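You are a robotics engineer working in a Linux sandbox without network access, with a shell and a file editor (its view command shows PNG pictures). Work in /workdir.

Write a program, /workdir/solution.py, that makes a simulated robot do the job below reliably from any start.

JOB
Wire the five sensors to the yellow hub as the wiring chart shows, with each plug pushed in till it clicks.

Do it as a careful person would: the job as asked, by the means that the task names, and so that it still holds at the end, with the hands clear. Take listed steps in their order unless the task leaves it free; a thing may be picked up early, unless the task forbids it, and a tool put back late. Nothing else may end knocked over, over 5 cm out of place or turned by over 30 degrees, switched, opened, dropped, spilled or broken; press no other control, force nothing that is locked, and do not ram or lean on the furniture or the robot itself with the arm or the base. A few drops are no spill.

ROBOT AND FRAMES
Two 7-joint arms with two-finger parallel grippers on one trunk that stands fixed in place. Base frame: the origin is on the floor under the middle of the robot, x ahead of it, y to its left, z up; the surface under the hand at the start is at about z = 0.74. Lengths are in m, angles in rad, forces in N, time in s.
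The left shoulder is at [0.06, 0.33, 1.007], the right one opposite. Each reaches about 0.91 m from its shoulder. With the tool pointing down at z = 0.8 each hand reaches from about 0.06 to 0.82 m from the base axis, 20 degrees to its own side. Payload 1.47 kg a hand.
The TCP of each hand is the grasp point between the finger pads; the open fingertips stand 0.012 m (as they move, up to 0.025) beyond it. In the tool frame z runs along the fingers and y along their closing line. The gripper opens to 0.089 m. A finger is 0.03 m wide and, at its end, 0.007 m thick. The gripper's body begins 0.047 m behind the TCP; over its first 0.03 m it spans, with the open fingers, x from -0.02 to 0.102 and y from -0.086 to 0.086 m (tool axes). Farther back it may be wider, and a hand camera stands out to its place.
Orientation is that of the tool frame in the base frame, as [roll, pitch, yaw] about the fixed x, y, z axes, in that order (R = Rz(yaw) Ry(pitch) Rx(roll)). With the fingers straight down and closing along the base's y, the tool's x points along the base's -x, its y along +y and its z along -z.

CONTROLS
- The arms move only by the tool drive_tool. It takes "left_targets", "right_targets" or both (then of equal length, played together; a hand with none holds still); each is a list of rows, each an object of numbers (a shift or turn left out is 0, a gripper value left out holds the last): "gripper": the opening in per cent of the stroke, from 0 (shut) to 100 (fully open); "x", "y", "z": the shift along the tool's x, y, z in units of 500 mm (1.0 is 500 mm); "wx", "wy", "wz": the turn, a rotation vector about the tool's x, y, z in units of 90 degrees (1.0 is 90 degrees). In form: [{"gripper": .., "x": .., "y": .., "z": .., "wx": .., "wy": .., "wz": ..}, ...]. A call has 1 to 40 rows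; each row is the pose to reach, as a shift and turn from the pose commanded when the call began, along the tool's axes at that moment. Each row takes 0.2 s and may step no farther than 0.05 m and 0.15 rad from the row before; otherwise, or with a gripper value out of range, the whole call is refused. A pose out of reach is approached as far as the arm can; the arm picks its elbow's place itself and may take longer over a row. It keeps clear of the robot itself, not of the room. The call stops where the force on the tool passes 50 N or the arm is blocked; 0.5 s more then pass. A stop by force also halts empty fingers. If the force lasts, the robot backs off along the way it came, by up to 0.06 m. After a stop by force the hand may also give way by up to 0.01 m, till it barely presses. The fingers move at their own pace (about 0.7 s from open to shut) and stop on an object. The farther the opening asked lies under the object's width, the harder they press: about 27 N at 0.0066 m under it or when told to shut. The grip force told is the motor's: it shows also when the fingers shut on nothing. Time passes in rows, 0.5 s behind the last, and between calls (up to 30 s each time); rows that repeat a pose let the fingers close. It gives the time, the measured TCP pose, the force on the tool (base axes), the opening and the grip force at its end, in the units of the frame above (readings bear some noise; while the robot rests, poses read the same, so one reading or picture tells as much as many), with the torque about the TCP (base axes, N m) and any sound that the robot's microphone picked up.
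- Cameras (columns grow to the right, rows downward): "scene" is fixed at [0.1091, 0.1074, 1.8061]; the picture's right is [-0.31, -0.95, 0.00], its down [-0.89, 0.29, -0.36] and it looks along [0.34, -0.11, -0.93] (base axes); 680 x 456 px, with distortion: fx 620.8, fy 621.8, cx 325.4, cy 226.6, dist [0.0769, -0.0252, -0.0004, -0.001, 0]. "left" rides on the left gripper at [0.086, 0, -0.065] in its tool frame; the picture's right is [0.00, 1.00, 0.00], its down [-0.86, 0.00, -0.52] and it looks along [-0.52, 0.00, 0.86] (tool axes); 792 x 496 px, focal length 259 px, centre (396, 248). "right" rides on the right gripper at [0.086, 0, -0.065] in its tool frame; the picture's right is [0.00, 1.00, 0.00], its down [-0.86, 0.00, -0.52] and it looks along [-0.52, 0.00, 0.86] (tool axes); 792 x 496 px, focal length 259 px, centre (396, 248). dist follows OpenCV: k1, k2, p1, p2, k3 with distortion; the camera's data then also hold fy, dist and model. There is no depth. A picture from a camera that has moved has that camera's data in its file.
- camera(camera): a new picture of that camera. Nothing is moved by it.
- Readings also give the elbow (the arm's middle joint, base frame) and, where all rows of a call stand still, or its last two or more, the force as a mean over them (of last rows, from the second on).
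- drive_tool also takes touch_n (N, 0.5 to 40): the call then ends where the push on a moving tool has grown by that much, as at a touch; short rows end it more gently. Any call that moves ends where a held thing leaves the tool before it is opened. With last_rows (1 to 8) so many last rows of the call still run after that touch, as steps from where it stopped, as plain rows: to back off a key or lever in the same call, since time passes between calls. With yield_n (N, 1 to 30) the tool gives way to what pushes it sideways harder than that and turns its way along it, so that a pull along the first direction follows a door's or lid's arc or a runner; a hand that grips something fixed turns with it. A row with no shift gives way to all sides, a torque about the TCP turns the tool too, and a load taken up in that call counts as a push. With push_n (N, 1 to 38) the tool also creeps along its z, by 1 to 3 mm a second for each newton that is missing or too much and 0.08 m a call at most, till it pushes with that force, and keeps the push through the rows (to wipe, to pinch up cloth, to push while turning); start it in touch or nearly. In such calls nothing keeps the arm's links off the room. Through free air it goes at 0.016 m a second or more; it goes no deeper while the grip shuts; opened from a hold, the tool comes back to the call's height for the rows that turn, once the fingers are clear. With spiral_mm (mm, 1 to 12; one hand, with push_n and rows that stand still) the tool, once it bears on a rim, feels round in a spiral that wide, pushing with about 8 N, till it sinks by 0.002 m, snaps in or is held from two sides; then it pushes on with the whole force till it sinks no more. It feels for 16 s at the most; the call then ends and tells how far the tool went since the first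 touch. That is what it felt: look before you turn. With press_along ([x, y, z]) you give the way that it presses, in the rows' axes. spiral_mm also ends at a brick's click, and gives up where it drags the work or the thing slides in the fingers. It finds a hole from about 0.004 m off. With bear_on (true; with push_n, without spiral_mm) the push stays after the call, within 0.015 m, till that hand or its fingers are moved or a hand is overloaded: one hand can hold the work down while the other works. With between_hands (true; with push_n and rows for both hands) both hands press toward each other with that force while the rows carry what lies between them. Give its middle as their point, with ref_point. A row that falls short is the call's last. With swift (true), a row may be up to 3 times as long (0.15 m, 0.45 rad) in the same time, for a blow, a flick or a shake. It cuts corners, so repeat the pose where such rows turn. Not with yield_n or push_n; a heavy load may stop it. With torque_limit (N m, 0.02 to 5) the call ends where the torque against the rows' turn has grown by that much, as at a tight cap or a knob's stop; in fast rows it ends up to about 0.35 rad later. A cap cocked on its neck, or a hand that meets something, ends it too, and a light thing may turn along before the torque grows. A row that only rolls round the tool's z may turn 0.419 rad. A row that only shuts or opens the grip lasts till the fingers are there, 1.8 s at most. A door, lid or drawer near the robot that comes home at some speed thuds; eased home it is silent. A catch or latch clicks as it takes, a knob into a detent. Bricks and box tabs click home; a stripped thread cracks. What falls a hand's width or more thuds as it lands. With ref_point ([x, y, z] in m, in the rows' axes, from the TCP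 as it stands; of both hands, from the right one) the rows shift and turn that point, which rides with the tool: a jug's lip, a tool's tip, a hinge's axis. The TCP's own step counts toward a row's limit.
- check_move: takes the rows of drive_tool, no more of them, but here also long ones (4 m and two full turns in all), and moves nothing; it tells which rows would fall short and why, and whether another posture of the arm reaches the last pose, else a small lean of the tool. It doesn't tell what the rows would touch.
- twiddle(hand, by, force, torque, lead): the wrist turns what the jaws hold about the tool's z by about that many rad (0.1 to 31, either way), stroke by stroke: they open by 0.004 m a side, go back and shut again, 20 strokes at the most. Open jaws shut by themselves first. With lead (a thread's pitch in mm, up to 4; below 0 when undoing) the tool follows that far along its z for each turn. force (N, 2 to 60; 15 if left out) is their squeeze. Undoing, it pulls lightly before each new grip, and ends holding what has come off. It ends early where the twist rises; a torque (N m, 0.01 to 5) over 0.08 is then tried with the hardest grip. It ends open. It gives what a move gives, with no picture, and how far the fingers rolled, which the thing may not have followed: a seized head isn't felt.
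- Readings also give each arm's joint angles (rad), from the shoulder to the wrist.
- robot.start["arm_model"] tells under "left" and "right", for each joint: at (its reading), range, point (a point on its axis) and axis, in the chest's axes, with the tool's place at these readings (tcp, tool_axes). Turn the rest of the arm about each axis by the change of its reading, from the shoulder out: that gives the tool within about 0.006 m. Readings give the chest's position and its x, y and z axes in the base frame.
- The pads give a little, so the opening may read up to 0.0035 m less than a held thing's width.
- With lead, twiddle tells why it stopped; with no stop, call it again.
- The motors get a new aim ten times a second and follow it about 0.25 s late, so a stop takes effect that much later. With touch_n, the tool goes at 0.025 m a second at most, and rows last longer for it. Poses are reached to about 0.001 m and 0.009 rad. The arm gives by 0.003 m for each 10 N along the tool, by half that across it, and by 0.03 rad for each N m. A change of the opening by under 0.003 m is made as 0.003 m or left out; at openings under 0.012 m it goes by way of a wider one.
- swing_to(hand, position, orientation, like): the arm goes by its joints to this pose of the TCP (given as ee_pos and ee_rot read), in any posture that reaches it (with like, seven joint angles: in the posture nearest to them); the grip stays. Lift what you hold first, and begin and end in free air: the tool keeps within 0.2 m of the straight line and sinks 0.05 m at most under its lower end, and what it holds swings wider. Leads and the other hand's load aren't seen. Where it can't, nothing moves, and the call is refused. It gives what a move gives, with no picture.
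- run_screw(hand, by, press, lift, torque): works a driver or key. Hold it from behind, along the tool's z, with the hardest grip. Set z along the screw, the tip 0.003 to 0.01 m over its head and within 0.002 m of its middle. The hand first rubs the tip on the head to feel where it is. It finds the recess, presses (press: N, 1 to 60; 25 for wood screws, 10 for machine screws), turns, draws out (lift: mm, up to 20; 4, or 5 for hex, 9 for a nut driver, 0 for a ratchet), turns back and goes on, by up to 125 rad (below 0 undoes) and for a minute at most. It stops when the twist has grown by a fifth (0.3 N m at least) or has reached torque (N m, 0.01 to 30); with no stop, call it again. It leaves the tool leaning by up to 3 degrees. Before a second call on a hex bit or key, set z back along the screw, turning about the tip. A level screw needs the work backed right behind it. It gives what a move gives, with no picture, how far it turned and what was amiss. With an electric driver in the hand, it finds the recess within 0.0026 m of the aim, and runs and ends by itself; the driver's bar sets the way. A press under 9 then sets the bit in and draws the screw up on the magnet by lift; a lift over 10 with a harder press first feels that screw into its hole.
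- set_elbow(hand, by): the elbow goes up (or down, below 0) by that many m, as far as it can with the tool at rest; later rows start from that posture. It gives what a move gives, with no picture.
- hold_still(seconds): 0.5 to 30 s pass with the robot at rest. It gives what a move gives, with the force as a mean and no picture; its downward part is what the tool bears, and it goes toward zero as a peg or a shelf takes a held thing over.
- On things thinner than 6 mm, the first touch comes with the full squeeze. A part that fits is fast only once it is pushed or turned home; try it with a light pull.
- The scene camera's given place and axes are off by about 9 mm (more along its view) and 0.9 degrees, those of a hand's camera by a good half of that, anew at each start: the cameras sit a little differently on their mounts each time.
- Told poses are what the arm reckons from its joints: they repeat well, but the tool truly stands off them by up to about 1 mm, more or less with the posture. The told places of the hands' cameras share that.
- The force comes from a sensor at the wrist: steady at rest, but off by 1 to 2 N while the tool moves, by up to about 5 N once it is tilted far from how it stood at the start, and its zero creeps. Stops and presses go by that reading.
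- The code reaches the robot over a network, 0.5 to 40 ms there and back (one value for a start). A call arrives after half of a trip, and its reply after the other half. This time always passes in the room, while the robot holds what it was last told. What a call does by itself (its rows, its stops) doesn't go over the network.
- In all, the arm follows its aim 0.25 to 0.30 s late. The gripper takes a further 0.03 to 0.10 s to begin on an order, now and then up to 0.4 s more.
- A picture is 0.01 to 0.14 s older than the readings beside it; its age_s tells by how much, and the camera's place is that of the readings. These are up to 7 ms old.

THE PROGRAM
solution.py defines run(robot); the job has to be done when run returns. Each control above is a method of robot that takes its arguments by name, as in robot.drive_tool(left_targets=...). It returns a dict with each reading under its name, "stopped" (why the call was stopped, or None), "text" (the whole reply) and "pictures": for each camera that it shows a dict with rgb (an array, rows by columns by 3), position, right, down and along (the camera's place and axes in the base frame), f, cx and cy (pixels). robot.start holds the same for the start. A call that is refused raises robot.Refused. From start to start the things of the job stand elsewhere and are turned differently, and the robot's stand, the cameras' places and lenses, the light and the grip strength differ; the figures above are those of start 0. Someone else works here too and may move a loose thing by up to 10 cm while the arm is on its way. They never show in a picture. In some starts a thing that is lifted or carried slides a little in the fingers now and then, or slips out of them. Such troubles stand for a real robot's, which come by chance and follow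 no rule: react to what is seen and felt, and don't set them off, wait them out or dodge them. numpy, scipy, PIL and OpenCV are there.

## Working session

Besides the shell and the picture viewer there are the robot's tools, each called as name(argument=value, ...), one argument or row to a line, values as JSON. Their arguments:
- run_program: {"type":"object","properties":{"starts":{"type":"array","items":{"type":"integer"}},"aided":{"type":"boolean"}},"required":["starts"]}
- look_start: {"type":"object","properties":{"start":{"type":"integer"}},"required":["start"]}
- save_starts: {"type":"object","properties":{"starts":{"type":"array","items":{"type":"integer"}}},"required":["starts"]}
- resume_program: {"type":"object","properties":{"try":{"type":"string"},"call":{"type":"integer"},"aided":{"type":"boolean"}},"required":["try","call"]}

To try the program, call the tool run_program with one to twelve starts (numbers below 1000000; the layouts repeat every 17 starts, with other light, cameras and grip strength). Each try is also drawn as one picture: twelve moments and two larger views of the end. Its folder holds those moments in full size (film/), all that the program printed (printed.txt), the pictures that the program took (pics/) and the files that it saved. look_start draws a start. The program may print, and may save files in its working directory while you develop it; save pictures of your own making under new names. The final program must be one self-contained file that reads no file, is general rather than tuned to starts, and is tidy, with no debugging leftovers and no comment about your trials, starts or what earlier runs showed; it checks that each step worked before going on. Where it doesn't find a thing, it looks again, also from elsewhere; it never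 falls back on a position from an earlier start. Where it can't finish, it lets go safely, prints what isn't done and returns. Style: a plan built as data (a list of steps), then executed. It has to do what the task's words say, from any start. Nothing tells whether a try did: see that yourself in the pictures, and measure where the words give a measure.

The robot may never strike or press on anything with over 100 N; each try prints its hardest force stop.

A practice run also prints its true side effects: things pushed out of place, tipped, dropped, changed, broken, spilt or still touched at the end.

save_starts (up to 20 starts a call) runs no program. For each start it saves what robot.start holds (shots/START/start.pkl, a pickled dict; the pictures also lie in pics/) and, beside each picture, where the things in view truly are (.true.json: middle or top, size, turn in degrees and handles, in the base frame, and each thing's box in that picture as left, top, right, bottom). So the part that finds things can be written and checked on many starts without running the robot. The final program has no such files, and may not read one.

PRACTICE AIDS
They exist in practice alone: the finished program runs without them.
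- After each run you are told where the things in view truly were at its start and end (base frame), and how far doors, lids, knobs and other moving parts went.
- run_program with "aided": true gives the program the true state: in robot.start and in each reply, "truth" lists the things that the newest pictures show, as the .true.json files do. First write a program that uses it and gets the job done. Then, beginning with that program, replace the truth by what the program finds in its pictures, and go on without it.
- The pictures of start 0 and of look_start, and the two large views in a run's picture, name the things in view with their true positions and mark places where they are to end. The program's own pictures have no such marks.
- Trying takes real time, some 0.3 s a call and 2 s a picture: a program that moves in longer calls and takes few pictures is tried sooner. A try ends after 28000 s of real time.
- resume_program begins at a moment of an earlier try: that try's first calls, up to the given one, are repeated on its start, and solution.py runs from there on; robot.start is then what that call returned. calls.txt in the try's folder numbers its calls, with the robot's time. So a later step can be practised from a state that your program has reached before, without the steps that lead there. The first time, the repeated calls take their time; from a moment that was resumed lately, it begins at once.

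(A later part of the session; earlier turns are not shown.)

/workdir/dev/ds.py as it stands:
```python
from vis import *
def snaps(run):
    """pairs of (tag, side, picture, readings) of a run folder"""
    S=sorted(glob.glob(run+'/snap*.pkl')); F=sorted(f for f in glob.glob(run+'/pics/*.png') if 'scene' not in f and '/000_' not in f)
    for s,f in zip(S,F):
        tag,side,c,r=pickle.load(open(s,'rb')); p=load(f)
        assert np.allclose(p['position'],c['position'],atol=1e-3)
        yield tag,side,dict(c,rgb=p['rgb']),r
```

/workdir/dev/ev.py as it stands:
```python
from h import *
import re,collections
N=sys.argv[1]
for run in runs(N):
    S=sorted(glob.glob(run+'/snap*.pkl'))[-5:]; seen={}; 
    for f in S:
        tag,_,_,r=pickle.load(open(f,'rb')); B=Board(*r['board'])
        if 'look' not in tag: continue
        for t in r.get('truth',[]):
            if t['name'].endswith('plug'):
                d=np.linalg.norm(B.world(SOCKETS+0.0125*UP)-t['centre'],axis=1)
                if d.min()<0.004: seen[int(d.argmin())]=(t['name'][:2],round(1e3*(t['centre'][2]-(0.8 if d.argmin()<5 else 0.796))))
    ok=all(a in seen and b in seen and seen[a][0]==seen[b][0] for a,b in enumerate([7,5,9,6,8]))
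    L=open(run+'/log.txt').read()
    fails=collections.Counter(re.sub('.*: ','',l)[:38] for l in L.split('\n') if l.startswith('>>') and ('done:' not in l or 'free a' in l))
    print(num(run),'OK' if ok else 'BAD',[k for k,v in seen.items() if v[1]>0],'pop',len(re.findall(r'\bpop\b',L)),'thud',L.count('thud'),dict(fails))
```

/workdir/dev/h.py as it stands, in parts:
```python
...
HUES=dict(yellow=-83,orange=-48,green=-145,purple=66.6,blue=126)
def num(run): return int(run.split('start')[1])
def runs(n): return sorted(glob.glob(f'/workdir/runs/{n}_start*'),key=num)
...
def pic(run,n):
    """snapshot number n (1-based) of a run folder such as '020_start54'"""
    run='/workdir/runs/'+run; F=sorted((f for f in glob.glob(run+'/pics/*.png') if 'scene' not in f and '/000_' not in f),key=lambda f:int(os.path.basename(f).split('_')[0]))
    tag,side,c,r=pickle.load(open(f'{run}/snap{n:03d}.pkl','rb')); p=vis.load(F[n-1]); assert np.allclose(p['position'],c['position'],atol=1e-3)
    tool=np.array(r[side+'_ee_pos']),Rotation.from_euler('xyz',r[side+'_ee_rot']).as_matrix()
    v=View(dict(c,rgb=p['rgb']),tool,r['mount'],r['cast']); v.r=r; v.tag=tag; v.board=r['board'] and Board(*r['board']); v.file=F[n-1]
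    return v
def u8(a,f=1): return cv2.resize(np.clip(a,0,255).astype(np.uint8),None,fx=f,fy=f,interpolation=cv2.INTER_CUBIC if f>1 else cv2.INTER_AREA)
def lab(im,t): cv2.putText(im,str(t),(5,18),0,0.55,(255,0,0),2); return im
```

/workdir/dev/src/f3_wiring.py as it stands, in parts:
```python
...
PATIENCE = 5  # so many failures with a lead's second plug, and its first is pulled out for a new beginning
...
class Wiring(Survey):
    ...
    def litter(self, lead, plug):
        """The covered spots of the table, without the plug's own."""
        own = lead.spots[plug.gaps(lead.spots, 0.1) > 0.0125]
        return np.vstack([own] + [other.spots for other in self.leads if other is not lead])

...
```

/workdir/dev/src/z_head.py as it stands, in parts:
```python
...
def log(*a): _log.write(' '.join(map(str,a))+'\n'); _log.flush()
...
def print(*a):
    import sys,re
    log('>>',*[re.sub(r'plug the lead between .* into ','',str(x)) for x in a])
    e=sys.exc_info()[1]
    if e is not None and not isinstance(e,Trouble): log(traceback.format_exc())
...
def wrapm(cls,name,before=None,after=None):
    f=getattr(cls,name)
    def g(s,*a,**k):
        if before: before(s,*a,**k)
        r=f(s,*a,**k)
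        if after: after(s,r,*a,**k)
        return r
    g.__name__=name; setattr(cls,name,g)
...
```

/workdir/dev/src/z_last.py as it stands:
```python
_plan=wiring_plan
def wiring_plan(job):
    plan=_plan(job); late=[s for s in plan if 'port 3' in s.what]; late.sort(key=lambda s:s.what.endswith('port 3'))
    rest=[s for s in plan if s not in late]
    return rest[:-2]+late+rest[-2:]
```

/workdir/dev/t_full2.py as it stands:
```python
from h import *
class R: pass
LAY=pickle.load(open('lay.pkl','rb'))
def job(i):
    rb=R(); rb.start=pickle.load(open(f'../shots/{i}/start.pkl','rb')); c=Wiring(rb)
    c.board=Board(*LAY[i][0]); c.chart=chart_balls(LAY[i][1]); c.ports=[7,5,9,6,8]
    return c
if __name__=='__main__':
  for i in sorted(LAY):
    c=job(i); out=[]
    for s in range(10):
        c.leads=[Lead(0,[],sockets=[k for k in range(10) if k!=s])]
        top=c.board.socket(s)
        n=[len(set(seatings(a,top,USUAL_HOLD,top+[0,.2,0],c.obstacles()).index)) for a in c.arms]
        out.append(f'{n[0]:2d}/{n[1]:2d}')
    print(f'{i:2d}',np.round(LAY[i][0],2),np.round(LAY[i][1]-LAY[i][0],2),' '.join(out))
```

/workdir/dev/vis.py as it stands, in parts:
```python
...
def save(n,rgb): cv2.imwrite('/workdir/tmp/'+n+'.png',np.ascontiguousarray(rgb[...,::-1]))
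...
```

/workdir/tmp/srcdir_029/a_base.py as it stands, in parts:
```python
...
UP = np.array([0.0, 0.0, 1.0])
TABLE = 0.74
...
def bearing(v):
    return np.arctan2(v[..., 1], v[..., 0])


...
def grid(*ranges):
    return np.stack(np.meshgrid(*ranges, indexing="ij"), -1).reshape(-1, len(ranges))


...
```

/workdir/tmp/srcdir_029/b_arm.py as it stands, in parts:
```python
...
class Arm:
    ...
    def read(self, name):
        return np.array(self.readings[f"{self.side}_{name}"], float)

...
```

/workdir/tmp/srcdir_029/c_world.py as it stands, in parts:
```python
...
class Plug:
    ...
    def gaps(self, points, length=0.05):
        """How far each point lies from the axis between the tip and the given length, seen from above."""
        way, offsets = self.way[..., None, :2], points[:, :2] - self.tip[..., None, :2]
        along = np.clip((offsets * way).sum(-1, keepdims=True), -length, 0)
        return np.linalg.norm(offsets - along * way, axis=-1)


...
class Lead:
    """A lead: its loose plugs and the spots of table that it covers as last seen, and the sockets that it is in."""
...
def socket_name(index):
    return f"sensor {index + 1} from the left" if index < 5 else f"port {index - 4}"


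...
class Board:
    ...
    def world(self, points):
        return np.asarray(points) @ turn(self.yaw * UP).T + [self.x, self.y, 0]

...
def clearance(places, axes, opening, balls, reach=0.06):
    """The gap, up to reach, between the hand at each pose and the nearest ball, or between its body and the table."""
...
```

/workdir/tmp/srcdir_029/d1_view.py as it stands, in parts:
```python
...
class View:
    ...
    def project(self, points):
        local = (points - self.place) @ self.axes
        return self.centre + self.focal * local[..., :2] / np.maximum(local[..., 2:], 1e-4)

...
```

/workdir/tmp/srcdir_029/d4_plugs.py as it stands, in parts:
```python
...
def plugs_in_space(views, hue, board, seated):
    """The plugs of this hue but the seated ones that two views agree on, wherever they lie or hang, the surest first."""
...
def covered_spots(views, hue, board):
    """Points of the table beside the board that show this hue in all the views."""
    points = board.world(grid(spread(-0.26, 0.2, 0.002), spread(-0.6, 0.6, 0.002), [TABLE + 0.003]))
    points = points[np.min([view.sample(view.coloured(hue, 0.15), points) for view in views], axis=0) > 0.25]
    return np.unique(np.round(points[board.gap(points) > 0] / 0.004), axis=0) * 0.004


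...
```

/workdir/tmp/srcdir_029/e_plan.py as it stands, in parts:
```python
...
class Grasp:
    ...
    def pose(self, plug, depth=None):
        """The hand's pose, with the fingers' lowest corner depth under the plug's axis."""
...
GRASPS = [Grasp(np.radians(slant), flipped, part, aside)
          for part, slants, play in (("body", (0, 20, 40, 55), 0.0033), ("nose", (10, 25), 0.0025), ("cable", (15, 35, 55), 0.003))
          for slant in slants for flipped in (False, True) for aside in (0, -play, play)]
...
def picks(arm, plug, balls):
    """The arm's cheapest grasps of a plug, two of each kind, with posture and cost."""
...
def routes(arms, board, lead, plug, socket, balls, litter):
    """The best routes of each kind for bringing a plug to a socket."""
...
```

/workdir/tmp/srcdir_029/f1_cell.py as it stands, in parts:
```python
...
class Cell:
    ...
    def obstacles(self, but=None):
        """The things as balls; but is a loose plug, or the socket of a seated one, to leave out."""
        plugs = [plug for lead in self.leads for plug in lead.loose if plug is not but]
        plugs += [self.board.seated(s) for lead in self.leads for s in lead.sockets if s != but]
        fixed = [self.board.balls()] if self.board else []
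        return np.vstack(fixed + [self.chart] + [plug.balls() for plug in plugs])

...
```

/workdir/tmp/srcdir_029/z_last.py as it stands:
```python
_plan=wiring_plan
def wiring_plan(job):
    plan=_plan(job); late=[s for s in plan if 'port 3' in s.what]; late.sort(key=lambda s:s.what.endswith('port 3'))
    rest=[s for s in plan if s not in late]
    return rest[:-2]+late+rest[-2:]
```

```bash
cd /workdir/dev; cat > src/z_force.py <<'E'
FORCED=set()
def _force(s,r,wire,socket,attempt):
    if len(wire.lead.sockets)==1 and (9 in wire.sockets or 7 in wire.sockets) and wire.sockets not in FORCED:
        FORCED.add(wire.sockets); wire.lead.failures=PATIENCE; log('  FORCED pull')
wrapm(Wiring,'plug_in',after=_force)
E
./build.sh z_head.py z_last.py z_force.py
```

```text
1865 /workdir/solution.py
```

run_program(
  starts=[333,350,320,337,321,332,323,325,326,329,318,319],
  aided=true,
)

```text
start 333: the program ran to its end; ended at 1383 s after 880 calls; force stops 0; side effects: none; picture: runs/030_start333/film.png
truly, at the start (base frame, m): yellow lead middle [0.626, 0.312, 0.744]; yellow plug middle [0.484, 0.314, 0.747], turned -86.0 degrees; yellow plug middle [0.503, 0.269, 0.747], turned -84.0 degrees; orange lead middle [0.687, 0.267, 0.744]; orange plug middle [0.582, 0.189, 0.747], turned -40.0 degrees; orange plug middle [0.601, 0.158, 0.747], turned -47.0 degrees; green lead middle [0.592, 0.146, 0.743]; green plug middle [0.456, 0.138, 0.747], turned -77.0 degrees; green plug middle [0.466, 0.094, 0.747], turned -77.0 degrees; purple lead middle [0.68, -0.474, 0.743]; purple plug middle [0.567, -0.397, 0.747], turned -114.0 degrees; purple plug middle [0.549, -0.436, 0.748], turned -111.0 degrees; blue lead middle [0.583, -0.485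, 0.744]; blue plug middle [0.438, -0.498, 0.747], turned -75.0 degrees; blue plug middle [0.47, -0.544, 0.747], turned -80.0 degrees
truly, at the end (base frame, m): yellow lead middle [0.605, -0.054, 0.831]; yellow plug middle [0.644, -0.15, 0.796], turned -82.0 degrees; yellow plug middle [0.534, -0.014, 0.8], turned 119.0 degrees; orange lead middle [0.602, -0.039, 0.82]; orange plug middle [0.644, -0.049, 0.796], turned -137.0 degrees; orange plug middle [0.534, -0.081, 0.8], turned -153.0 degrees; green lead middle [0.555, -0.16, 0.799]; green plug middle [0.533, -0.218, 0.8], turned 114.0 degrees; green plug middle [0.644, -0.1, 0.796], turned 50.0 degrees; purple lead middle [0.547, -0.221, 0.811]; purple plug middle [0.534, -0.15, 0.8], turned -32.0 degrees; purple plug middle [0.644, -0.249, 0.796], turned -119.0 degrees; blue lead middle [0.544, -0.276, 0.832]; blue plug middle [0.534, -0.285, 0.8], turned -56.0 degrees; blue plug middle [0.644, -0.2, 0.796], turned 13.0 degrees

start 350: the program ran to its end; ended at 2908 s after 2030 calls; force stops 0; side effects: sw yellow lead a on the floor; sw yellow lead b on the floor; picture: runs/030_start350/film.png
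truly, at the start (base frame, m): yellow lead middle [0.626, 0.312, 0.744]; yellow plug middle [0.484, 0.314, 0.747], turned -86.0 degrees; yellow plug middle [0.503, 0.269, 0.747], turned -84.0 degrees; orange lead middle [0.687, 0.267, 0.744]; orange plug middle [0.582, 0.189, 0.747], turned -40.0 degrees; orange plug middle [0.601, 0.157, 0.747], turned -47.0 degrees; green lead middle [0.592, 0.146, 0.743]; green plug middle [0.456, 0.138, 0.747], turned -77.0 degrees; green plug middle [0.466, 0.094, 0.747], turned -77.0 degrees; purple lead middle [0.679, -0.474, 0.743]; purple plug middle [0.567, -0.397, 0.747], turned -114.0 degrees; purple plug middle [0.549, -0.437, 0.748], turned -111.0 degrees; blue lead middle [0.583, -0.485, 0.744]; blue plug middle [0.438, -0.498, 0.747], turned -75.0 degrees; blue plug middle [0.47, -0.544, 0.747], turned -80.0 degrees
truly, at the end (base frame, m): orange lead middle [0.608, -0.013, 0.805]; orange plug middle [0.644, -0.05, 0.796], turned -138.0 degrees; orange plug middle [0.534, -0.082, 0.8], turned 32.0 degrees; green lead middle [0.584, -0.112, 0.796]; green plug middle [0.533, -0.218, 0.8], turned 158.0 degrees; green plug middle [0.644, -0.1, 0.796], turned -67.0 degrees; purple lead middle [0.539, -0.226, 0.806]; purple plug middle [0.535, -0.151, 0.8], turned 11.0 degrees; purple plug middle [0.644, -0.25, 0.796], turned -149.0 degrees; blue lead middle [0.583, -0.26, 0.822]; blue plug middle [0.534, -0.286, 0.8], turned 21.0 degrees; blue plug middle [0.644, -0.201, 0.797], turned 147.0 degrees

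start 320: the program ran to its end; ended at 1381 s after 878 calls; force stops 0; side effects: none; picture: runs/030_start320/film.png
truly, at the start (base frame, m): yellow lead middle [0.755, 0.241, 0.743]; yellow plug middle [0.636, 0.309, 0.747], turned -112.0 degrees; yellow plug middle [0.621, 0.266, 0.747], turned -110.0 degrees; orange lead middle [0.793, 0.125, 0.746]; orange plug middle [0.697, 0.221, 0.748], turned -124.0 degrees; orange plug middle [0.668, 0.181, 0.747], turned -122.0 degrees; green lead middle [0.715, 0.136, 0.743]; green plug middle [0.579, 0.117, 0.747], turned -73.0 degrees; green plug middle [0.594, 0.075, 0.747], turned -74.0 degrees; purple lead middle [0.67, -0.416, 0.743]; purple plug middle [0.538, -0.384, 0.747], turned -94.0 degrees; purple plug middle [0.535, -0.43, 0.747], turned -94.0 degrees; blue lead middle [0.706, -0.483, 0.743]; blue plug middle [0.57, -0.478, 0.747], turned -82.0 degrees; blue plug middle [0.576, -0.523, 0.747], turned -82.0 degrees
truly, at the end (base frame, m): yellow lead middle [0.72, -0.059, 0.83]; yellow plug middle [0.744, -0.15, 0.796], turned -107.0 degrees; yellow plug middle [0.634, -0.014, 0.8], turned 159.0 degrees; orange lead middle [0.724, -0.058, 0.801]; orange plug middle [0.744, -0.05, 0.796], turned -171.0 degrees; orange plug middle [0.634, -0.081, 0.8], turned -34.0 degrees; green lead middle [0.735, -0.187, 0.813]; green plug middle [0.635, -0.218, 0.8], turned 160.0 degrees; green plug middle [0.744, -0.1, 0.796], turned -101.0 degrees; purple lead middle [0.656, -0.247, 0.839]; purple plug middle [0.634, -0.15, 0.8], turned -102.0 degrees; purple plug middle [0.744, -0.25, 0.796], turned -140.0 degrees; blue lead middle [0.709, -0.315, 0.827]; blue plug middle [0.744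, -0.2, 0.796], turned -169.0 degrees; blue plug middle [0.634, -0.286, 0.8], turned 146.0 degrees

start 337: the program ran to its end; ended at 1024 s after 684 calls; force stops 0; side effects: none; picture: runs/030_start337/film.png
truly, at the start (base frame, m): yellow lead middle [0.755, 0.241, 0.743]; yellow plug middle [0.636, 0.309, 0.747], turned -112.0 degrees; yellow plug middle [0.621, 0.266, 0.747], turned -110.0 degrees; orange lead middle [0.793, 0.125, 0.746]; orange plug middle [0.697, 0.221, 0.748], turned -124.0 degrees; orange plug middle [0.668, 0.181, 0.747], turned -122.0 degrees; green lead middle [0.715, 0.136, 0.743]; green plug middle [0.579, 0.117, 0.747], turned -73.0 degrees; green plug middle [0.594, 0.075, 0.747], turned -74.0 degrees; purple lead middle [0.67, -0.416, 0.743]; purple plug middle [0.538, -0.384, 0.747], turned -94.0 degrees; purple plug middle [0.535, -0.43, 0.747], turned -94.0 degrees; blue lead middle [0.706, -0.483, 0.743]; blue plug middle [0.57, -0.478, 0.747], turned -82.0 degrees; blue plug middle [0.576, -0.523, 0.747], turned -82.0 degrees
truly, at the end (base frame, m): yellow lead middle [0.715, -0.044, 0.813]; yellow plug middle [0.634, -0.081, 0.8], turned 78.0 degrees; yellow plug middle [0.744, -0.05, 0.796], turned -137.0 degrees; orange lead middle [0.801, 0.139, 0.743]; orange plug middle [0.695, 0.221, 0.747], turned -123.0 degrees; orange plug middle [0.685, 0.208, 0.747], turned -127.0 degrees; green lead middle [0.726, -0.185, 0.823]; green plug middle [0.635, -0.217, 0.8], turned 161.0 degrees; green plug middle [0.744, -0.1, 0.796], turned -101.0 degrees; purple lead middle [0.652, -0.218, 0.82]; purple plug middle [0.634, -0.15, 0.8], turned 147.0 degrees; purple plug middle [0.745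, -0.249, 0.796], turned 169.0 degrees; blue lead middle [0.74, -0.294, 0.848]; blue plug middle [0.634, -0.286, 0.8], turned 149.0 degrees; blue plug middle [0.744, -0.2, 0.796], turned 8.0 degrees

start 321: the program ran to its end; ended at 1400 s after 923 calls; force stops 0; side effects: none; picture: runs/030_start321/film.png
truly, at the start (base frame, m): yellow lead middle [0.681, 0.396, 0.743]; yellow plug middle [0.546, 0.377, 0.747], turned -72.0 degrees; yellow plug middle [0.56, 0.334, 0.747], turned -72.0 degrees; orange lead middle [0.725, 0.18, 0.743]; orange plug middle [0.606, 0.246, 0.747], turned -109.0 degrees; orange plug middle [0.591, 0.203, 0.747], turned -109.0 degrees; green lead middle [0.615, 0.211, 0.749]; green plug middle [0.482, 0.186, 0.747], turned -67.0 degrees; green plug middle [0.499, 0.144, 0.747], turned -67.0 degrees; purple lead middle [0.699, -0.446, 0.746]; purple plug middle [0.603, -0.349, 0.747], turned -127.0 degrees; purple plug middle [0.58, -0.383, 0.747], turned -121.0 degrees; blue lead middle [0.702, -0.47, 0.744]; blue plug middle [0.566, -0.438, 0.747], turned -99.0 degrees; blue plug middle [0.571, -0.482, 0.747], turned -99.0 degrees
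truly, at the end (base frame, m): yellow lead middle [0.671, 0.003, 0.893]; yellow plug middle [0.694, -0.1, 0.796], turned -129.0 degrees; yellow plug middle [0.584, 0.036, 0.8], turned 52.0 degrees; orange lead middle [0.654, -0.014, 0.804]; orange plug middle [0.694, 0.0, 0.796], turned -138.0 degrees; orange plug middle [0.584, -0.032, 0.8], turned -100.0 degrees; green lead middle [0.629, -0.057, 0.798]; green plug middle [0.583, -0.169, 0.801], turned 164.0 degrees; green plug middle [0.694, -0.05, 0.796], turned -45.0 degrees; purple lead middle [0.626, -0.168, 0.815]; purple plug middle [0.694, -0.2, 0.796], turned 3.0 degrees; purple plug middle [0.584, -0.1, 0.8], turned -7.0 degrees; blue lead middle [0.672, -0.244, 0.836]; blue plug middle [0.694, -0.15, 0.796], turned 99.0 degrees; blue plug middle [0.584, -0.236, 0.799], turned 11.0 degrees

start 332: the program ran to its end; ended at 1389 s after 955 calls; force stops 0; side effects: none; picture: runs/030_start332/film.png
truly, at the start (base frame, m): yellow lead middle [0.571, 0.332, 0.743]; yellow plug middle [0.436, 0.349, 0.747], turned -87.0 degrees; yellow plug middle [0.438, 0.304, 0.747], turned -87.0 degrees; orange lead middle [0.587, 0.236, 0.743]; orange plug middle [0.452, 0.252, 0.747], turned -87.0 degrees; orange plug middle [0.454, 0.207, 0.747], turned -87.0 degrees; green lead middle [0.682, 0.195, 0.745]; green plug middle [0.551, 0.158, 0.747], turned 104.0 degrees; green plug middle [0.578, 0.12, 0.748], turned 131.0 degrees; purple lead middle [0.673, -0.409, 0.745]; purple plug middle [0.55, -0.339, 0.747], turned -112.0 degrees; purple plug middle [0.543, -0.384, 0.747], turned -111.0 degrees; blue lead middle [0.683, -0.437, 0.745]; blue plug middle [0.547, -0.459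, 0.748], turned -71.0 degrees; blue plug middle [0.566, -0.503, 0.747], turned -72.0 degrees
truly, at the end (base frame, m): yellow lead middle [0.621, -0.026, 0.83]; yellow plug middle [0.644, -0.1, 0.796], turned -106.0 degrees; yellow plug middle [0.534, 0.036, 0.8], turned 164.0 degrees; orange lead middle [0.592, 0.048, 0.803]; orange plug middle [0.534, -0.031, 0.8], turned 94.0 degrees; orange plug middle [0.644, 0.0, 0.796], turned -80.0 degrees; green lead middle [0.559, -0.056, 0.805]; green plug middle [0.534, -0.167, 0.8], turned -20.0 degrees; green plug middle [0.644, -0.05, 0.796], turned 151.0 degrees; purple lead middle [0.612, -0.2, 0.822]; purple plug middle [0.644, -0.199, 0.796], turned -41.0 degrees; purple plug middle [0.535, -0.101, 0.8], turned -53.0 degrees; blue lead middle [0.604, -0.243, 0.826]; blue plug middle [0.644, -0.15, 0.796], turned -139.0 degrees; blue plug middle [0.534, -0.236, 0.8], turned 158.0 degrees

start 323: the program ran to its end; ended at 1238 s after 823 calls; force stops 0; side effects: none; picture: runs/030_start323/film.png
truly, at the start (base frame, m): yellow lead middle [0.615, 0.423, 0.743]; yellow plug middle [0.479, 0.429, 0.747], turned -83.0 degrees; yellow plug middle [0.485, 0.383, 0.747], turned -83.0 degrees; orange lead middle [0.499, 0.304, 0.743]; orange plug middle [0.362, 0.31, 0.747], turned -83.0 degrees; orange plug middle [0.368, 0.265, 0.747], turned -83.0 degrees; green lead middle [0.53, 0.172, 0.743]; green plug middle [0.397, 0.203, 0.747], turned -94.0 degrees; green plug middle [0.394, 0.158, 0.747], turned -94.0 degrees; purple lead middle [0.57, -0.336, 0.743]; purple plug middle [0.444, -0.285, 0.747], turned -103.0 degrees; purple plug middle [0.434, -0.329, 0.747], turned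 -103.0 degrees; blue lead middle [0.569, -0.47, 0.743]; blue plug middle [0.451, -0.401, 0.747], turned -111.0 degrees; blue plug middle [0.435, -0.444, 0.747], turned -111.0 degrees; wiring chart middle [0.757, -0.09, 0.873], turned -92.0 degrees
truly, at the end (base frame, m): yellow lead middle [0.476, 0.01, 0.907]; yellow plug middle [0.544, -0.05, 0.796], turned -50.0 degrees; yellow plug middle [0.434, 0.086, 0.8], turned 33.0 degrees; orange lead middle [0.446, 0.013, 0.813]; orange plug middle [0.544, 0.05, 0.796], turned 88.0 degrees; orange plug middle [0.433, 0.019, 0.8], turned -68.0 degrees; green lead middle [0.445, -0.007, 0.812]; green plug middle [0.543, 0.0, 0.796], turned -4.0 degrees; green plug middle [0.434, -0.118, 0.8], turned 42.0 degrees; purple lead middle [0.447, -0.115, 0.811]; purple plug middle [0.434, -0.05, 0.8], turned -86.0 degrees; purple plug middle [0.544, -0.15, 0.796], turned 119.0 degrees; blue lead middle [0.495, -0.212, 0.833]; blue plug middle [0.544, -0.1, 0.796], turned 70.0 degrees; blue plug middle [0.434, -0.186, 0.8], turned 150.0 degrees

start 325: the program ran to its end; ended at 1220 s after 807 calls; force stops 0; side effects: none; picture: runs/030_start325/film.png
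truly, at the start (base frame, m): yellow lead middle [0.636, 0.255, 0.743]; yellow plug middle [0.5, 0.268, 0.747], turned -85.0 degrees; yellow plug middle [0.504, 0.222, 0.747], turned -85.0 degrees; orange lead middle [0.534, 0.201, 0.744]; orange plug middle [0.406, 0.24, 0.747], turned -68.0 degrees; orange plug middle [0.423, 0.198, 0.747], turned -68.0 degrees; green lead middle [0.531, 0.091, 0.743]; green plug middle [0.401, 0.131, 0.747], turned -97.0 degrees; green plug middle [0.395, 0.086, 0.747], turned -97.0 degrees; purple lead middle [0.623, -0.458, 0.743]; purple plug middle [0.508, -0.385, 0.747], turned -112.0 degrees; purple plug middle [0.49, -0.427, 0.747], turned -112.0 degrees; blue lead middle [0.642, -0.567, 0.743]; blue plug middle [0.522, -0.501, 0.747], turned -109.0 degrees; blue plug middle [0.507, -0.544, 0.747], turned -109.0 degrees
truly, at the end (base frame, m): yellow lead middle [0.517, -0.081, 0.806]; yellow plug middle [0.594, -0.15, 0.796], turned -99.0 degrees; yellow plug middle [0.484, -0.014, 0.8], turned 171.0 degrees; orange lead middle [0.59, -0.118, 0.815]; orange plug middle [0.484, -0.082, 0.8], turned -77.0 degrees; orange plug middle [0.594, -0.05, 0.796], turned -67.0 degrees; green lead middle [0.501, -0.113, 0.812]; green plug middle [0.484, -0.218, 0.8], turned -123.0 degrees; green plug middle [0.594, -0.1, 0.796], turned -41.0 degrees; purple lead middle [0.519, -0.266, 0.82]; purple plug middle [0.594, -0.25, 0.796], turned 169.0 degrees; purple plug middle [0.484, -0.15, 0.8], turned -11.0 degrees; blue lead middle [0.566, -0.247, 0.832]; blue plug middle [0.484, -0.286, 0.801], turned -68.0 degrees; blue plug middle [0.594, -0.2, 0.796], turned -117.0 degrees

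start 326: the program ran to its end; ended at 1993 s after 1290 calls; force stops 0; side effects: none; picture: runs/030_start326/film.png
truly, at the start (base frame, m): yellow lead middle [0.676, 0.501, 0.743]; yellow plug middle [0.54, 0.486, 0.747], turned -74.0 degrees; yellow plug middle [0.553, 0.442, 0.747], turned -74.0 degrees; orange lead middle [0.62, 0.333, 0.743]; orange plug middle [0.485, 0.351, 0.747], turned -88.0 degrees; orange plug middle [0.487, 0.305, 0.747], turned -88.0 degrees; green lead middle [0.767, 0.312, 0.744]; green plug middle [0.632, 0.33, 0.748], turned -88.0 degrees; green plug middle [0.634, 0.284, 0.747], turned -87.0 degrees; purple lead middle [0.657, -0.215, 0.743]; purple plug middle [0.519, -0.231, 0.747], turned -63.0 degrees; purple plug middle [0.539, -0.272, 0.747], turned -63.0 degrees; blue lead middle [0.641, -0.396, 0.743]; blue plug middle [0.513, -0.352, 0.747], turned -99.0 degrees; blue plug middle [0.505, -0.396, 0.747], turned -99.0 degrees
truly, at the end (base frame, m): yellow lead middle [0.579, 0.032, 0.855]; yellow plug middle [0.694, 0.001, 0.796], turned -39.0 degrees; yellow plug middle [0.584, 0.137, 0.8], turned -166.0 degrees; orange lead middle [0.665, 0.146, 0.807]; orange plug middle [0.584, 0.069, 0.8], turned -175.0 degrees; orange plug middle [0.694, 0.1, 0.796], turned -124.0 degrees; green lead middle [0.613, 0.048, 0.813]; green plug middle [0.584, -0.068, 0.8], turned 138.0 degrees; green plug middle [0.694, 0.05, 0.796], turned -18.0 degrees; purple lead middle [0.605, -0.071, 0.808]; purple plug middle [0.583, 0.001, 0.8], turned 134.0 degrees; purple plug middle [0.694, -0.099, 0.796], turned -162.0 degrees; blue lead middle [0.652, -0.126, 0.802]; blue plug middle [0.584, -0.136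, 0.8], turned 106.0 degrees; blue plug middle [0.694, -0.05, 0.796], turned 63.0 degrees

start 329: the program ran to its end; ended at 1256 s after 785 calls; force stops 0; side effects: none; picture: runs/030_start329/film.png
truly, at the start (base frame, m): yellow lead middle [0.68, 0.48, 0.743]; yellow plug middle [0.545, 0.5, 0.747], turned -89.0 degrees; yellow plug middle [0.546, 0.455, 0.747], turned -89.0 degrees; orange lead middle [0.674, 0.394, 0.743]; orange plug middle [0.538, 0.377, 0.747], turned -73.0 degrees; orange plug middle [0.551, 0.334, 0.747], turned -73.0 degrees; green lead middle [0.637, 0.285, 0.743]; green plug middle [0.501, 0.27, 0.747], turned -74.0 degrees; green plug middle [0.514, 0.226, 0.747], turned -74.0 degrees; purple lead middle [0.725, -0.23, 0.743]; purple plug middle [0.589, -0.245, 0.747], turned -74.0 degrees; purple plug middle [0.602, -0.289, 0.747], turned -74.0 degrees; blue lead middle [0.616, -0.305, 0.743]; blue plug middle [0.48, -0.321, 0.747], turned -52.0 degrees; blue plug middle [0.508, -0.357, 0.747], turned -52.0 degrees
truly, at the end (base frame, m): yellow lead middle [0.682, 0.1, 0.862]; yellow plug middle [0.584, 0.136, 0.8], turned -170.0 degrees; yellow plug middle [0.694, 0.0, 0.796], turned 73.0 degrees; orange lead middle [0.655, 0.149, 0.8]; orange plug middle [0.583, 0.069, 0.8], turned 161.0 degrees; orange plug middle [0.694, 0.1, 0.796], turned -100.0 degrees; green lead middle [0.61, 0.018, 0.805]; green plug middle [0.584, -0.069, 0.8], turned 124.0 degrees; green plug middle [0.694, 0.05, 0.796], turned -28.0 degrees; purple lead middle [0.631, -0.031, 0.812]; purple plug middle [0.694, -0.1, 0.796], turned 71.0 degrees; purple plug middle [0.584, 0.0, 0.8], turned 22.0 degrees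; blue lead middle [0.58, -0.063, 0.823]; blue plug middle [0.694, -0.05, 0.796], turned -161.0 degrees; blue plug middle [0.584, -0.136, 0.8], turned 163.0 degrees

start 318: the program ran to its end; ended at 1094 s after 707 calls; force stops 0; side effects: none; picture: runs/030_start318/film.png
truly, at the start (base frame, m): yellow lead middle [0.688, 0.287, 0.744]; yellow plug middle [0.581, 0.373, 0.747], turned -120.0 degrees; yellow plug middle [0.561, 0.335, 0.747], turned -117.0 degrees; orange lead middle [0.67, 0.244, 0.744]; orange plug middle [0.528, 0.264, 0.747], turned -94.0 degrees; orange plug middle [0.545, 0.215, 0.747], turned -91.0 degrees; green lead middle [0.611, 0.132, 0.743]; green plug middle [0.477, 0.159, 0.747], turned -91.0 degrees; green plug middle [0.476, 0.113, 0.747], turned -91.0 degrees; purple lead middle [0.702, -0.319, 0.743]; purple plug middle [0.567, -0.339, 0.747], turned -72.0 degrees; purple plug middle [0.581, -0.382, 0.748], turned -71.0 degrees; blue lead middle [0.632, -0.391, 0.743]; blue plug middle [0.501, -0.357, 0.747], turned -95.0 degrees; blue plug middle [0.497, -0.403, 0.747], turned -95.0 degrees
truly, at the end (base frame, m): yellow lead middle [0.634, -0.003, 0.82]; yellow plug middle [0.694, -0.1, 0.796], turned -84.0 degrees; yellow plug middle [0.584, 0.036, 0.8], turned -72.0 degrees; orange lead middle [0.647, 0.022, 0.8]; orange plug middle [0.694, 0.0, 0.796], turned -137.0 degrees; orange plug middle [0.583, -0.031, 0.8], turned -86.0 degrees; green lead middle [0.609, -0.064, 0.812]; green plug middle [0.694, -0.05, 0.796], turned -56.0 degrees; green plug middle [0.584, -0.168, 0.8], turned -43.0 degrees; purple lead middle [0.628, -0.122, 0.812]; purple plug middle [0.694, -0.2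, 0.796], turned 47.0 degrees; purple plug middle [0.584, -0.1, 0.8], turned -150.0 degrees; blue lead middle [0.622, -0.207, 0.807]; blue plug middle [0.694, -0.151, 0.796], turned 32.0 degrees; blue plug middle [0.584, -0.236, 0.8], turned 145.0 degrees

start 319: the program ran to its end; ended at 932 s after 614 calls; force stops 0; side effects: none; picture: runs/030_start319/film.png
truly, at the start (base frame, m): yellow lead middle [0.631, 0.338, 0.743]; yellow plug middle [0.507, 0.394, 0.747], turned -105.0 degrees; yellow plug middle [0.495, 0.349, 0.747], turned -105.0 degrees; orange lead middle [0.584, 0.215, 0.744]; orange plug middle [0.464, 0.278, 0.747], turned -104.0 degrees; orange plug middle [0.449, 0.234, 0.747], turned -105.0 degrees; green lead middle [0.647, 0.189, 0.744]; green plug middle [0.513, 0.168, 0.748], turned -73.0 degrees; green plug middle [0.525, 0.125, 0.747], turned -72.0 degrees; purple lead middle [0.599, -0.308, 0.743]; purple plug middle [0.461, -0.319, 0.747], turned -66.0 degrees; purple plug middle [0.479, -0.361, 0.747], turned -66.0 degrees; blue lead middle [0.629, -0.441, 0.743]; blue plug middle [0.493, -0.454, 0.747], turned -75.0 degrees; blue plug middle [0.505, -0.498, 0.747], turned -75.0 degrees
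truly, at the end (base frame, m): yellow lead middle [0.519, -0.052, 0.831]; yellow plug middle [0.594, -0.1, 0.796], turned -34.0 degrees; yellow plug middle [0.484, 0.036, 0.8], turned 167.0 degrees; orange lead middle [0.558, -0.09, 0.847]; orange plug middle [0.484, -0.031, 0.8], turned 149.0 degrees; orange plug middle [0.594, 0.0, 0.796], turned -137.0 degrees; green lead middle [0.494, -0.067, 0.848]; green plug middle [0.594, -0.05, 0.796], turned -18.0 degrees; green plug middle [0.484, -0.168, 0.8], turned 9.0 degrees; purple lead middle [0.535, -0.15, 0.817]; purple plug middle [0.484, -0.1, 0.8], turned 175.0 degrees; purple plug middle [0.594, -0.2, 0.796], turned 122.0 degrees; blue lead middle [0.543, -0.202, 0.916]; blue plug middle [0.484, -0.236, 0.8], turned 170.0 degrees; blue plug middle [0.594, -0.15, 0.796], turned -112.0 degrees
```

```bash
cd /workdir/dev
python3 ev.py 030 | cut -c1-60; grep -E "^>>|route to|found|!!|SHORT|END|hoisted|Error" ../runs/030_start337/log.txt | cut -c1-190 | sed 's/ from the left//; s/ 0.747\]/]/g; s/ r0 / /g; s/ m1.00//' | tail -42
```

```text
318 OK [] pop 2 thud 0 {'free a lead that is stuck': 2, 'the
319 OK [] pop 2 thud 0 {'free a lead that is stuck': 2}
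320 OK [] pop 2 thud 0 {'something is in the way of the hand
321 OK [3] pop 3 thud 0 {'free a lead that is stuck': 3, 'th
323 OK [] pop 2 thud 0 {'free a lead that is stuck': 2, 'the
325 OK [4] pop 2 thud 0 {'free a lead that is stuck': 2, 'th
326 OK [] pop 6 thud 0 {'the plug does not lie flat in the f
329 OK [] pop 2 thud 0 {'the plug did not click': 1, 'free a
332 OK [] pop 2 thud 0 {'free a lead that is stuck': 2, 'the
333 OK [] pop 4 thud 0 {'row 1 steps farther than a row can;
337 BAD [] pop 1 thud 0 {'free a lead that is stuck': 1, 'no
350 BAD [8] pop 3 thud 3 {'row 1 steps farther than a row ca
>> sensor 1: no hand can take the plug to its socket
>> done: clear the hands
  found orange [[0.684 0.207] h143 m0.73]<or [0.685, 0.208,] h143 t90> [[0.694 0.22 ] h145 m0.72]<or [0.695, 0.221,] h147 t90> 303
>> sensor 1: no hand can take the plug to its socket
>> done: clear the hands
  found orange [[0.694 0.22 ] h145 m0.73]<or [0.695, 0.221,] h147 t90> [[0.684 0.207] h144 m0.73]<or [0.685, 0.208,] h143 t90> 300
>> sensor 1: no hand can take the plug to its socket
>> done: clear the hands
  found orange [[0.684 0.207] h144 m0.73]<or [0.685, 0.208,] h143 t90> [[0.693 0.22 ] h146 m0.72]<or [0.695, 0.221,] h147 t90> 297
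>> sensor 1: no hand can take the plug to its socket
>> done: clear the hands
  found orange [[0.685 0.207] h143 m0.72]<or [0.685, 0.208,] h143 t90> [[0.694 0.22 ] h146 m0.71]<or [0.695, 0.221,] h147 t90> 305
>> sensor 1: no hand can take the plug to its socket
>> done: clear the hands
  found orange [[0.684 0.207] h143 m0.73]<or [0.685, 0.208,] h143 t90> [[0.694 0.22 ] h146 m0.72]<or [0.695, 0.221,] h147 t90> 302
>> sensor 1: no hand can take the plug to its socket
>> done: clear the hands
  found orange [[0.684 0.207] h143 m0.73]<or [0.685, 0.208,] h143 t90> [[0.694 0.22 ] h146 m0.72]<or [0.695, 0.221,] h147 t90> 302
>> sensor 1: no hand can take the plug to its socket
>> done: clear the hands
  found orange [[0.684 0.207] h144 m0.73]<or [0.685, 0.208,] h143 t90> [[0.694 0.221] h145 m0.72]<or [0.695, 0.221,] h147 t90> 305
>> sensor 1: no hand can take the plug to its socket
  found orange [[0.684 0.207] h143 m0.72]<or [0.685, 0.208,] h143 t90> [[0.694 0.221] h145 m0.71]<or [0.695, 0.221,] h147 t90> 301
>> port 3: no hand can take the plug to its socket
  found orange [[0.693 0.22 ] h146 m0.70]<or [0.695, 0.221,] h147 t90> [[0.684 0.207] h143 m0.70]<or [0.685, 0.208,] h143 t90> 271
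>> port 3: no hand can take the plug to its socket
  found orange [[0.684 0.207] h143 m0.72]<or [0.685, 0.208,] h143 t90> [[0.694 0.22 ] h146 m0.72]<or [0.695, 0.221,] h147 t90> 299
>> port 3: no hand can take the plug to its socket
  found orange [[0.684 0.207] h143 m0.71]<or [0.685, 0.208,] h143 t90> [[0.694 0.22 ] h146 m0.70]<or [0.695, 0.221,] h147 t90> 284
>> port 3: no hand can take the plug to its socket
  found orange [[0.684 0.208] h143 m0.73]<or [0.685, 0.208,] h143 t90> [[0.694 0.22 ] h146 m0.72]<or [0.695, 0.221,] h147 t90> 304
>> port 3: no hand can take the plug to its socket
  found orange [[0.694 0.221] h146 m0.71]<or [0.695, 0.221,] h147 t90> [[0.685 0.208] h143 m0.71]<or [0.685, 0.208,] h143 t90> 282
>> port 3: no hand can take the plug to its socket
  found orange [[0.684 0.207] h143 m0.72]<or [0.685, 0.208,] h143 t90> [[0.693 0.22 ] h146 m0.71]<or [0.695, 0.221,] h147 t90> 301
>> port 3: no hand can take the plug to its socket
  found orange [[0.684 0.207] h144 m0.72]<or [0.685, 0.208,] h143 t90> [[0.694 0.22 ] h146 m0.72]<or [0.695, 0.221,] h147 t90> 292
>> port 3: no hand can take the plug to its socket
>> done: clear the hands
>> NOT DONE: sensor 1
>> NOT DONE: port 3
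END 1024.0 [('purple', [np.int64(9), 2]), ('blue', [4, np.int64(8)]), ('green', [np.int64(6), 3]), ('orange', []), ('yellow', [np.int64(5), 1])]
```

```bash
cd /workdir/dev; grep -E "^>>|route to|found|!!|SHORT|END|hoisted|Error|FORCED|  lay" ../runs/030_start350/log.txt | cut -c1-180 | sed 's/ from the left//; s/ 0.747\]/]/g; s/ r0 / /g; s/ m1.00//' | grep -v "done: clear\|done: look" > /tmp/l350; grep -n "thud" /tmp/l350; n=$(grep -n "thud" /tmp/l350 | head -1 | cut -d: -f1); sed -n "$((n-22)),$((n+8))p" /tmp/l350
```

```text
61:     !! swing_to thud None ['look_twice', 'look', 'travel', 'park', 'swing_over', 'swing']
62:     !! swing_to thud, thud None ['inspect', 'look_twice', 'look', 'travel', 'swing_over', 'swing']
  lay [-0.093  0.25 ] -104 -1.9
  found orange [[0.504 0.115] h193 m0.94]<or [0.504, 0.116, 0.748] h193 t90> 187
  route to 1: cost 3.5 left s0 [[0.504 0.115] h193 m0.94] stage [[0.493 0.088] h200]
  lay [-0.147  0.24 ] -160 -2.4
>> done: sensor 2
  found blue [[ 0.443 -0.545 ] h205 m0.92]<bl [0.443, -0.544, 0.748] h205 t90> [[ 0.428 -0.509 ] h205 m0.91]<bl [0.428, -0.508, 0.748] h205 t90> 237
  route to 4: cost 1.5 right s60 [[ 0.428 -0.509 ] h205 m0.91] None
>> done: sensor 5
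  found blue [[ 0.475 -0.441 ] h284 m0.86]<bl [0.474, -0.44, 0.748] h284 t90> 139
  route to 8: cost 8.4 right s55 CABLE LETGO [[ 0.475 -0.441 ] h284 m0.86] stage [[ 0.467 -0.522 ] h200]
  lay [-0.173 -0.37 ] -160 2.6
  found blue [[ 0.649 -0.557 ] h272 m0.82]<bl [0.649, -0.556, 0.748] h272 t90> 136
  route to 8: cost 1.7 right s60 [[ 0.649 -0.557 ] h272 m0.82] None
>> done: port 4
  found yellow [[0.519 0.231] h108 m0.90]<ye [0.518, 0.232, 0.748] h108 t90> [[0.564 0.248] h104 m0.88]<ye [0.562, 0.248, 0.748] h104 t90> 279
  route to 0: cost 1.8 left s60 [[0.519 0.231] h108 m0.90] None
  FORCED pull
>> done: sensor 1
     !! drive_tool pop None ['execute', 'attempt', 'pull_out', 'shift', 'drive', 'send']
  hoisted left [-0.03   0.431  1.189] [ 1.8  1.  -2.   2.   0.3  0.7  0.6] None
  lay [0.173 0.44 ] 40 2.0
>> done: free a lead that is stuck
     !! swing_to thud None ['look_twice', 'look', 'travel', 'park', 'swing_over', 'swing']
     !! swing_to thud, thud None ['inspect', 'look_twice', 'look', 'travel', 'swing_over', 'swing']
  found yellow [[ 0.61  -0.282  0.766] h206 r-18 m0.64]<pu [0.644, -0.25, 0.796] h121 t0> 0
  route to 0: cost 8.4 right s25 NOSE LETGO [[ 0.61  -0.282  0.766] h206 r-18 m0.64] stage [[ 0.544 -0.434 ] h247]
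  lay [-0.098 -0.28 ] -112 2.1
     !! drive_tool None stopped in row 8 (right hand): the held thing left the tool; the commanded pose is now the measured one ['lay_down', 'carry', 'go', 'go', 'drive', 'send']
     SHORT [ 0.55  -0.407  0.874] [ 0.536 -0.453  0.782] [-119.106   19.882] [-112.605   25.   ] [ 0.3   0.33 -0.37  1.92 -0.22  1.08  2.15] clock: 899.1
>> sensor 1: the right hand fell short (stopped in row 8 (right hand): the held thing left the tool; the commanded pose is now the measured one)
     !! drive_tool pop None ['look', 'travel', 'swing_over', 'shift', 'drive', 'send']
```

```bash
cd /workdir/dev; grep -n -B12 -A8 "swing_to thud None" ../runs/030_start350/log.txt | grep -v "     t=" | cut -c1-200; grep -n -B40 "FORCED" ../runs/030_start350/log.txt | grep -E "hover|pic" | tail -3 | cut -c1-160; awk '$2>770 && $2<850' ../runs/030_start350/calls.txt | tr '\n' ';' | cut -c1-1500; ls ../runs/030_start350/film
```

```text
412-  insert calls 18 tilt 1 aim [ 1.3 -1.1] t=792
413-  FORCED pull
414->> done: sensor 1 from the left
415-     !! drive_tool pop None ['execute', 'attempt', 'pull_out', 'shift', 'drive', 'send']
416-  hoisted left [-0.03   0.431  1.189] [ 1.8  1.  -2.   2.   0.3  0.7  0.6] None
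417-  lay [0.173 0.44 ] 40 2.0
418->> done: free a lead that is stuck
419:     !! swing_to thud None ['look_twice', 'look', 'travel', 'park', 'swing_over', 'swing']
420-     !! swing_to thud, thud None ['inspect', 'look_twice', 'look', 'travel', 'swing_over', 'swing']
421-  pic 71 t=850 wall=1718 look<look_twice right [ 0.616 -0.161  0.978] [160.   0.] q [ 0.5  0.4 -0.2  1.5  0.1  1.2 -2.6]
422-  pic 72 t=852 wall=1720 look_twice<inspect right [ 0.575 -0.272  0.979] [160.   0.] q [ 0.4  0.2 -0.3  1.8  0.   1.2 -2.7]
423->> done: look for a plug that has popped out
424-  pic 73 t=860 wall=1731 look<look_twice left [0.768 0.278 0.986] [160. -10.] q [ 0.2  0.8 -0.3  0.9  0.3  1.3  2.7]
425-  pic 74 t=862 wall=1734 look_twice<rescan left [0.727 0.166 0.987] [160. -10.] q [ 0.4  0.7 -0.3  1.1  0.2  1.2  2.9]
426-  pic 75 t=869 wall=1744 look<look_twice left [ 0.572 -0.015  0.988] [120.   0.] q [ 0.7  0.5 -0.2  1.3  0.1  1.4  2.6]
427-  pic 76 t=871 wall=1747 look_twice<rescan left [ 0.469 -0.075  0.989] [120.   0.] q [ 0.9  0.4 -0.1  1.5  0.1  1.3  2.8]
389-  pic 69 t=771 wall=1518 settle<g left [0.523 0.214 0.769] [108.  60.] q [ 0.8  1.  -0.3  1.4 -0.4  1.6  2.5]
392-  pic 70 t=776 wall=1533 hover<g left [ 0.549 -0.002  0.875] [ 40. -30.] q [0.4 0.7 0.1 1.4 0.4 1.3 1. ]
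393-  hover socket 0 heading 40 slide 0.4 hole [-0.42   0.744  0.   ]
507 770.4 s drive_tool;508 771.4 s drive_tool;509 771.4 s camera;510 776.1 s drive_tool;511 776.1 s camera;512 777.5 s drive_tool;513 779.9 s drive_tool;514 780.6 s drive_tool;515 781.4 s drive_tool;516 782.1 s drive_tool;517 782.8 s drive_tool;518 783.6 s drive_tool;519 784.3 s drive_tool;520 785.0 s drive_tool;521 785.8 s drive_tool;522 786.5 s drive_tool;523 787.2 s drive_tool;524 788.0 s drive_tool;525 788.7 s drive_tool;526 789.4 s drive_tool;527 790.2 s drive_tool;528 790.9 s drive_tool;529 791.6 s drive_tool;530 793.0 s drive_tool;531 794.3 s drive_tool;532 799.5 s drive_tool;533 800.8 s drive_tool;534 804.2 s swing_to;535 805.9 s drive_tool;536 809.3 s drive_tool;537 810.2 s drive_tool;538 813.5 s drive_tool;539 821.2 s drive_tool;540 834.6 s drive_tool;541 838.1 s drive_tool;542 839.5 s drive_tool;543 840.4 s drive_tool;544 841.9 s drive_tool;545 842.9 s drive_tool;546 845.8 s swing_to;547 849.4 s swing_to;
00_0s.png
01_80s.png
02_153s.png
03_305s.png
04_478s.png
05_810s.png
06_1002s.png
07_1378s.png
08_1696s.png
09_2313s.png
10_2699s.png
11_2908s.png
```

```bash
cd /workdir/dev; cat > t_337.py <<'E'
from t_full2 import *
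import sys
L=[l for l in open('/workdir/runs/030_start337/log.txt') if l.startswith('  pic') and 'rescan' in l]
n=int(L[-1].split()[1]); vs=[pic('030_start337',k) for k in (n-1,n)]
c=job(14); c.board=vs[0].board; hue=np.radians(HUES['orange'])
lead=Lead(hue,plugs_in_space(vs,hue,c.board,[])); lead.spots=covered_spots(vs,hue,c.board)
c.leads=[lead,Lead(0,[],sockets=[1,2,3,4,5,6,8,9])]
for p in lead.loose:
    print(p.middle,np.degrees(bearing(p.way)))
    for g in GRASPS:
        place,tool=g.pose(p); gaps=clearance(place+np.outer([0,0.004],UP),np.array([tool]*2),g.opening,c.obstacles(but=p))
        if gaps.max()>-0.0025: print('  ',g.part,round(np.degrees(g.slant)),g.flipped,g.aside,np.round(gaps*1e3,1))
    print([len(picks(a,p,c.obstacles(but=p))) for a in c.arms], len(list(routes(c.arms,c.board,lead,p,0,c.obstacles(but=p),c.litter(lead,p)))))
vis.save('a',u8(vs[0].rgb,1.2))
E
python3 t_337.py
```

```text
[0.688 0.205 0.747] 143.69746425356092
   cable 15 False 0 [-0.6  1.9]
   cable 15 False -0.003 [1.3 2.9]
   cable 15 False 0.003 [-1.7  1.8]
   cable 15 True 0 [-0.6  1.9]
   cable 15 True -0.003 [1.3 2.9]
   cable 15 True 0.003 [-1.7  1.8]
   cable 35 False 0 [3.6 6.8]
   cable 35 False -0.003 [4.9 7.8]
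   cable 35 False 0.003 [3.3 6.6]
   cable 35 True 0 [3.6 6.8]
   cable 35 True -0.003 [4.9 7.8]
   cable 35 True 0.003 [3.3 6.6]
   cable 55 False 0 [3.6 5.8]
   cable 55 False -0.003 [5.1 7. ]
   cable 55 False 0.003 [3.3 5.6]
[0, 0] 0
[0.697 0.218 0.747] 145.98929543408426
   cable 15 False 0 [-0.5  2.4]
   cable 15 False -0.003 [-1.6  2.3]
   cable 15 False 0.003 [1.9 3.4]
   cable 15 True 0 [-0.5  2.4]
   cable 15 True -0.003 [-1.6  2.3]
   cable 15 True 0.003 [1.9 3.4]
   cable 35 False 0 [4.  7.2]
   cable 35 False -0.003 [3.7 7. ]
   cable 35 False 0.003 [5.2 8.2]
   cable 35 True 0 [4.  7.2]
   cable 35 True -0.003 [3.7 7. ]
   cable 35 True 0.003 [5.2 8.2]
   cable 55 False 0 [4.1 6.4]
   cable 55 False -0.003 [3.8 6.1]
   cable 55 False 0.003 [5.5 7.4]
[0, 0] 0
```

```bash
cd /workdir/dev
python3 - <<'E'
from h import *
ims=[]
for run in runs('030'):
    L=open(run+'/log.txt').read().split('\n')
    for i,l in enumerate(L):
        if l.startswith('  hoisted'):
            n=next((int(m.split()[1]) for m in L[i:] if m.startswith('  pic') and 'rescan' in m),None)
            if n is None: continue
            v=pic(os.path.basename(run),n-1); s=1 if 'left' in l else -1
            o=v.board.world([0.0,0.38*s,TABLE])
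            im,_=None,None
            u,w=np.meshgrid(np.arange(0.30,-0.27,-0.003),np.arange(0.27,-0.27,-0.003),indexing='ij')
            P=o+u[...,None]*[1,0,0]+w[...,None]*[0,1,0]
            uv=v.project(P).astype(np.float32); im=cv2.remap(u8(v.rgb),uv[...,0],uv[...,1],cv2.INTER_LINEAR)
            ims.append(lab(im,f'{num(run)} {n}'))
print(len(ims)); vis.save('a',vis.grid(ims,8))
E
```

```text
26
```

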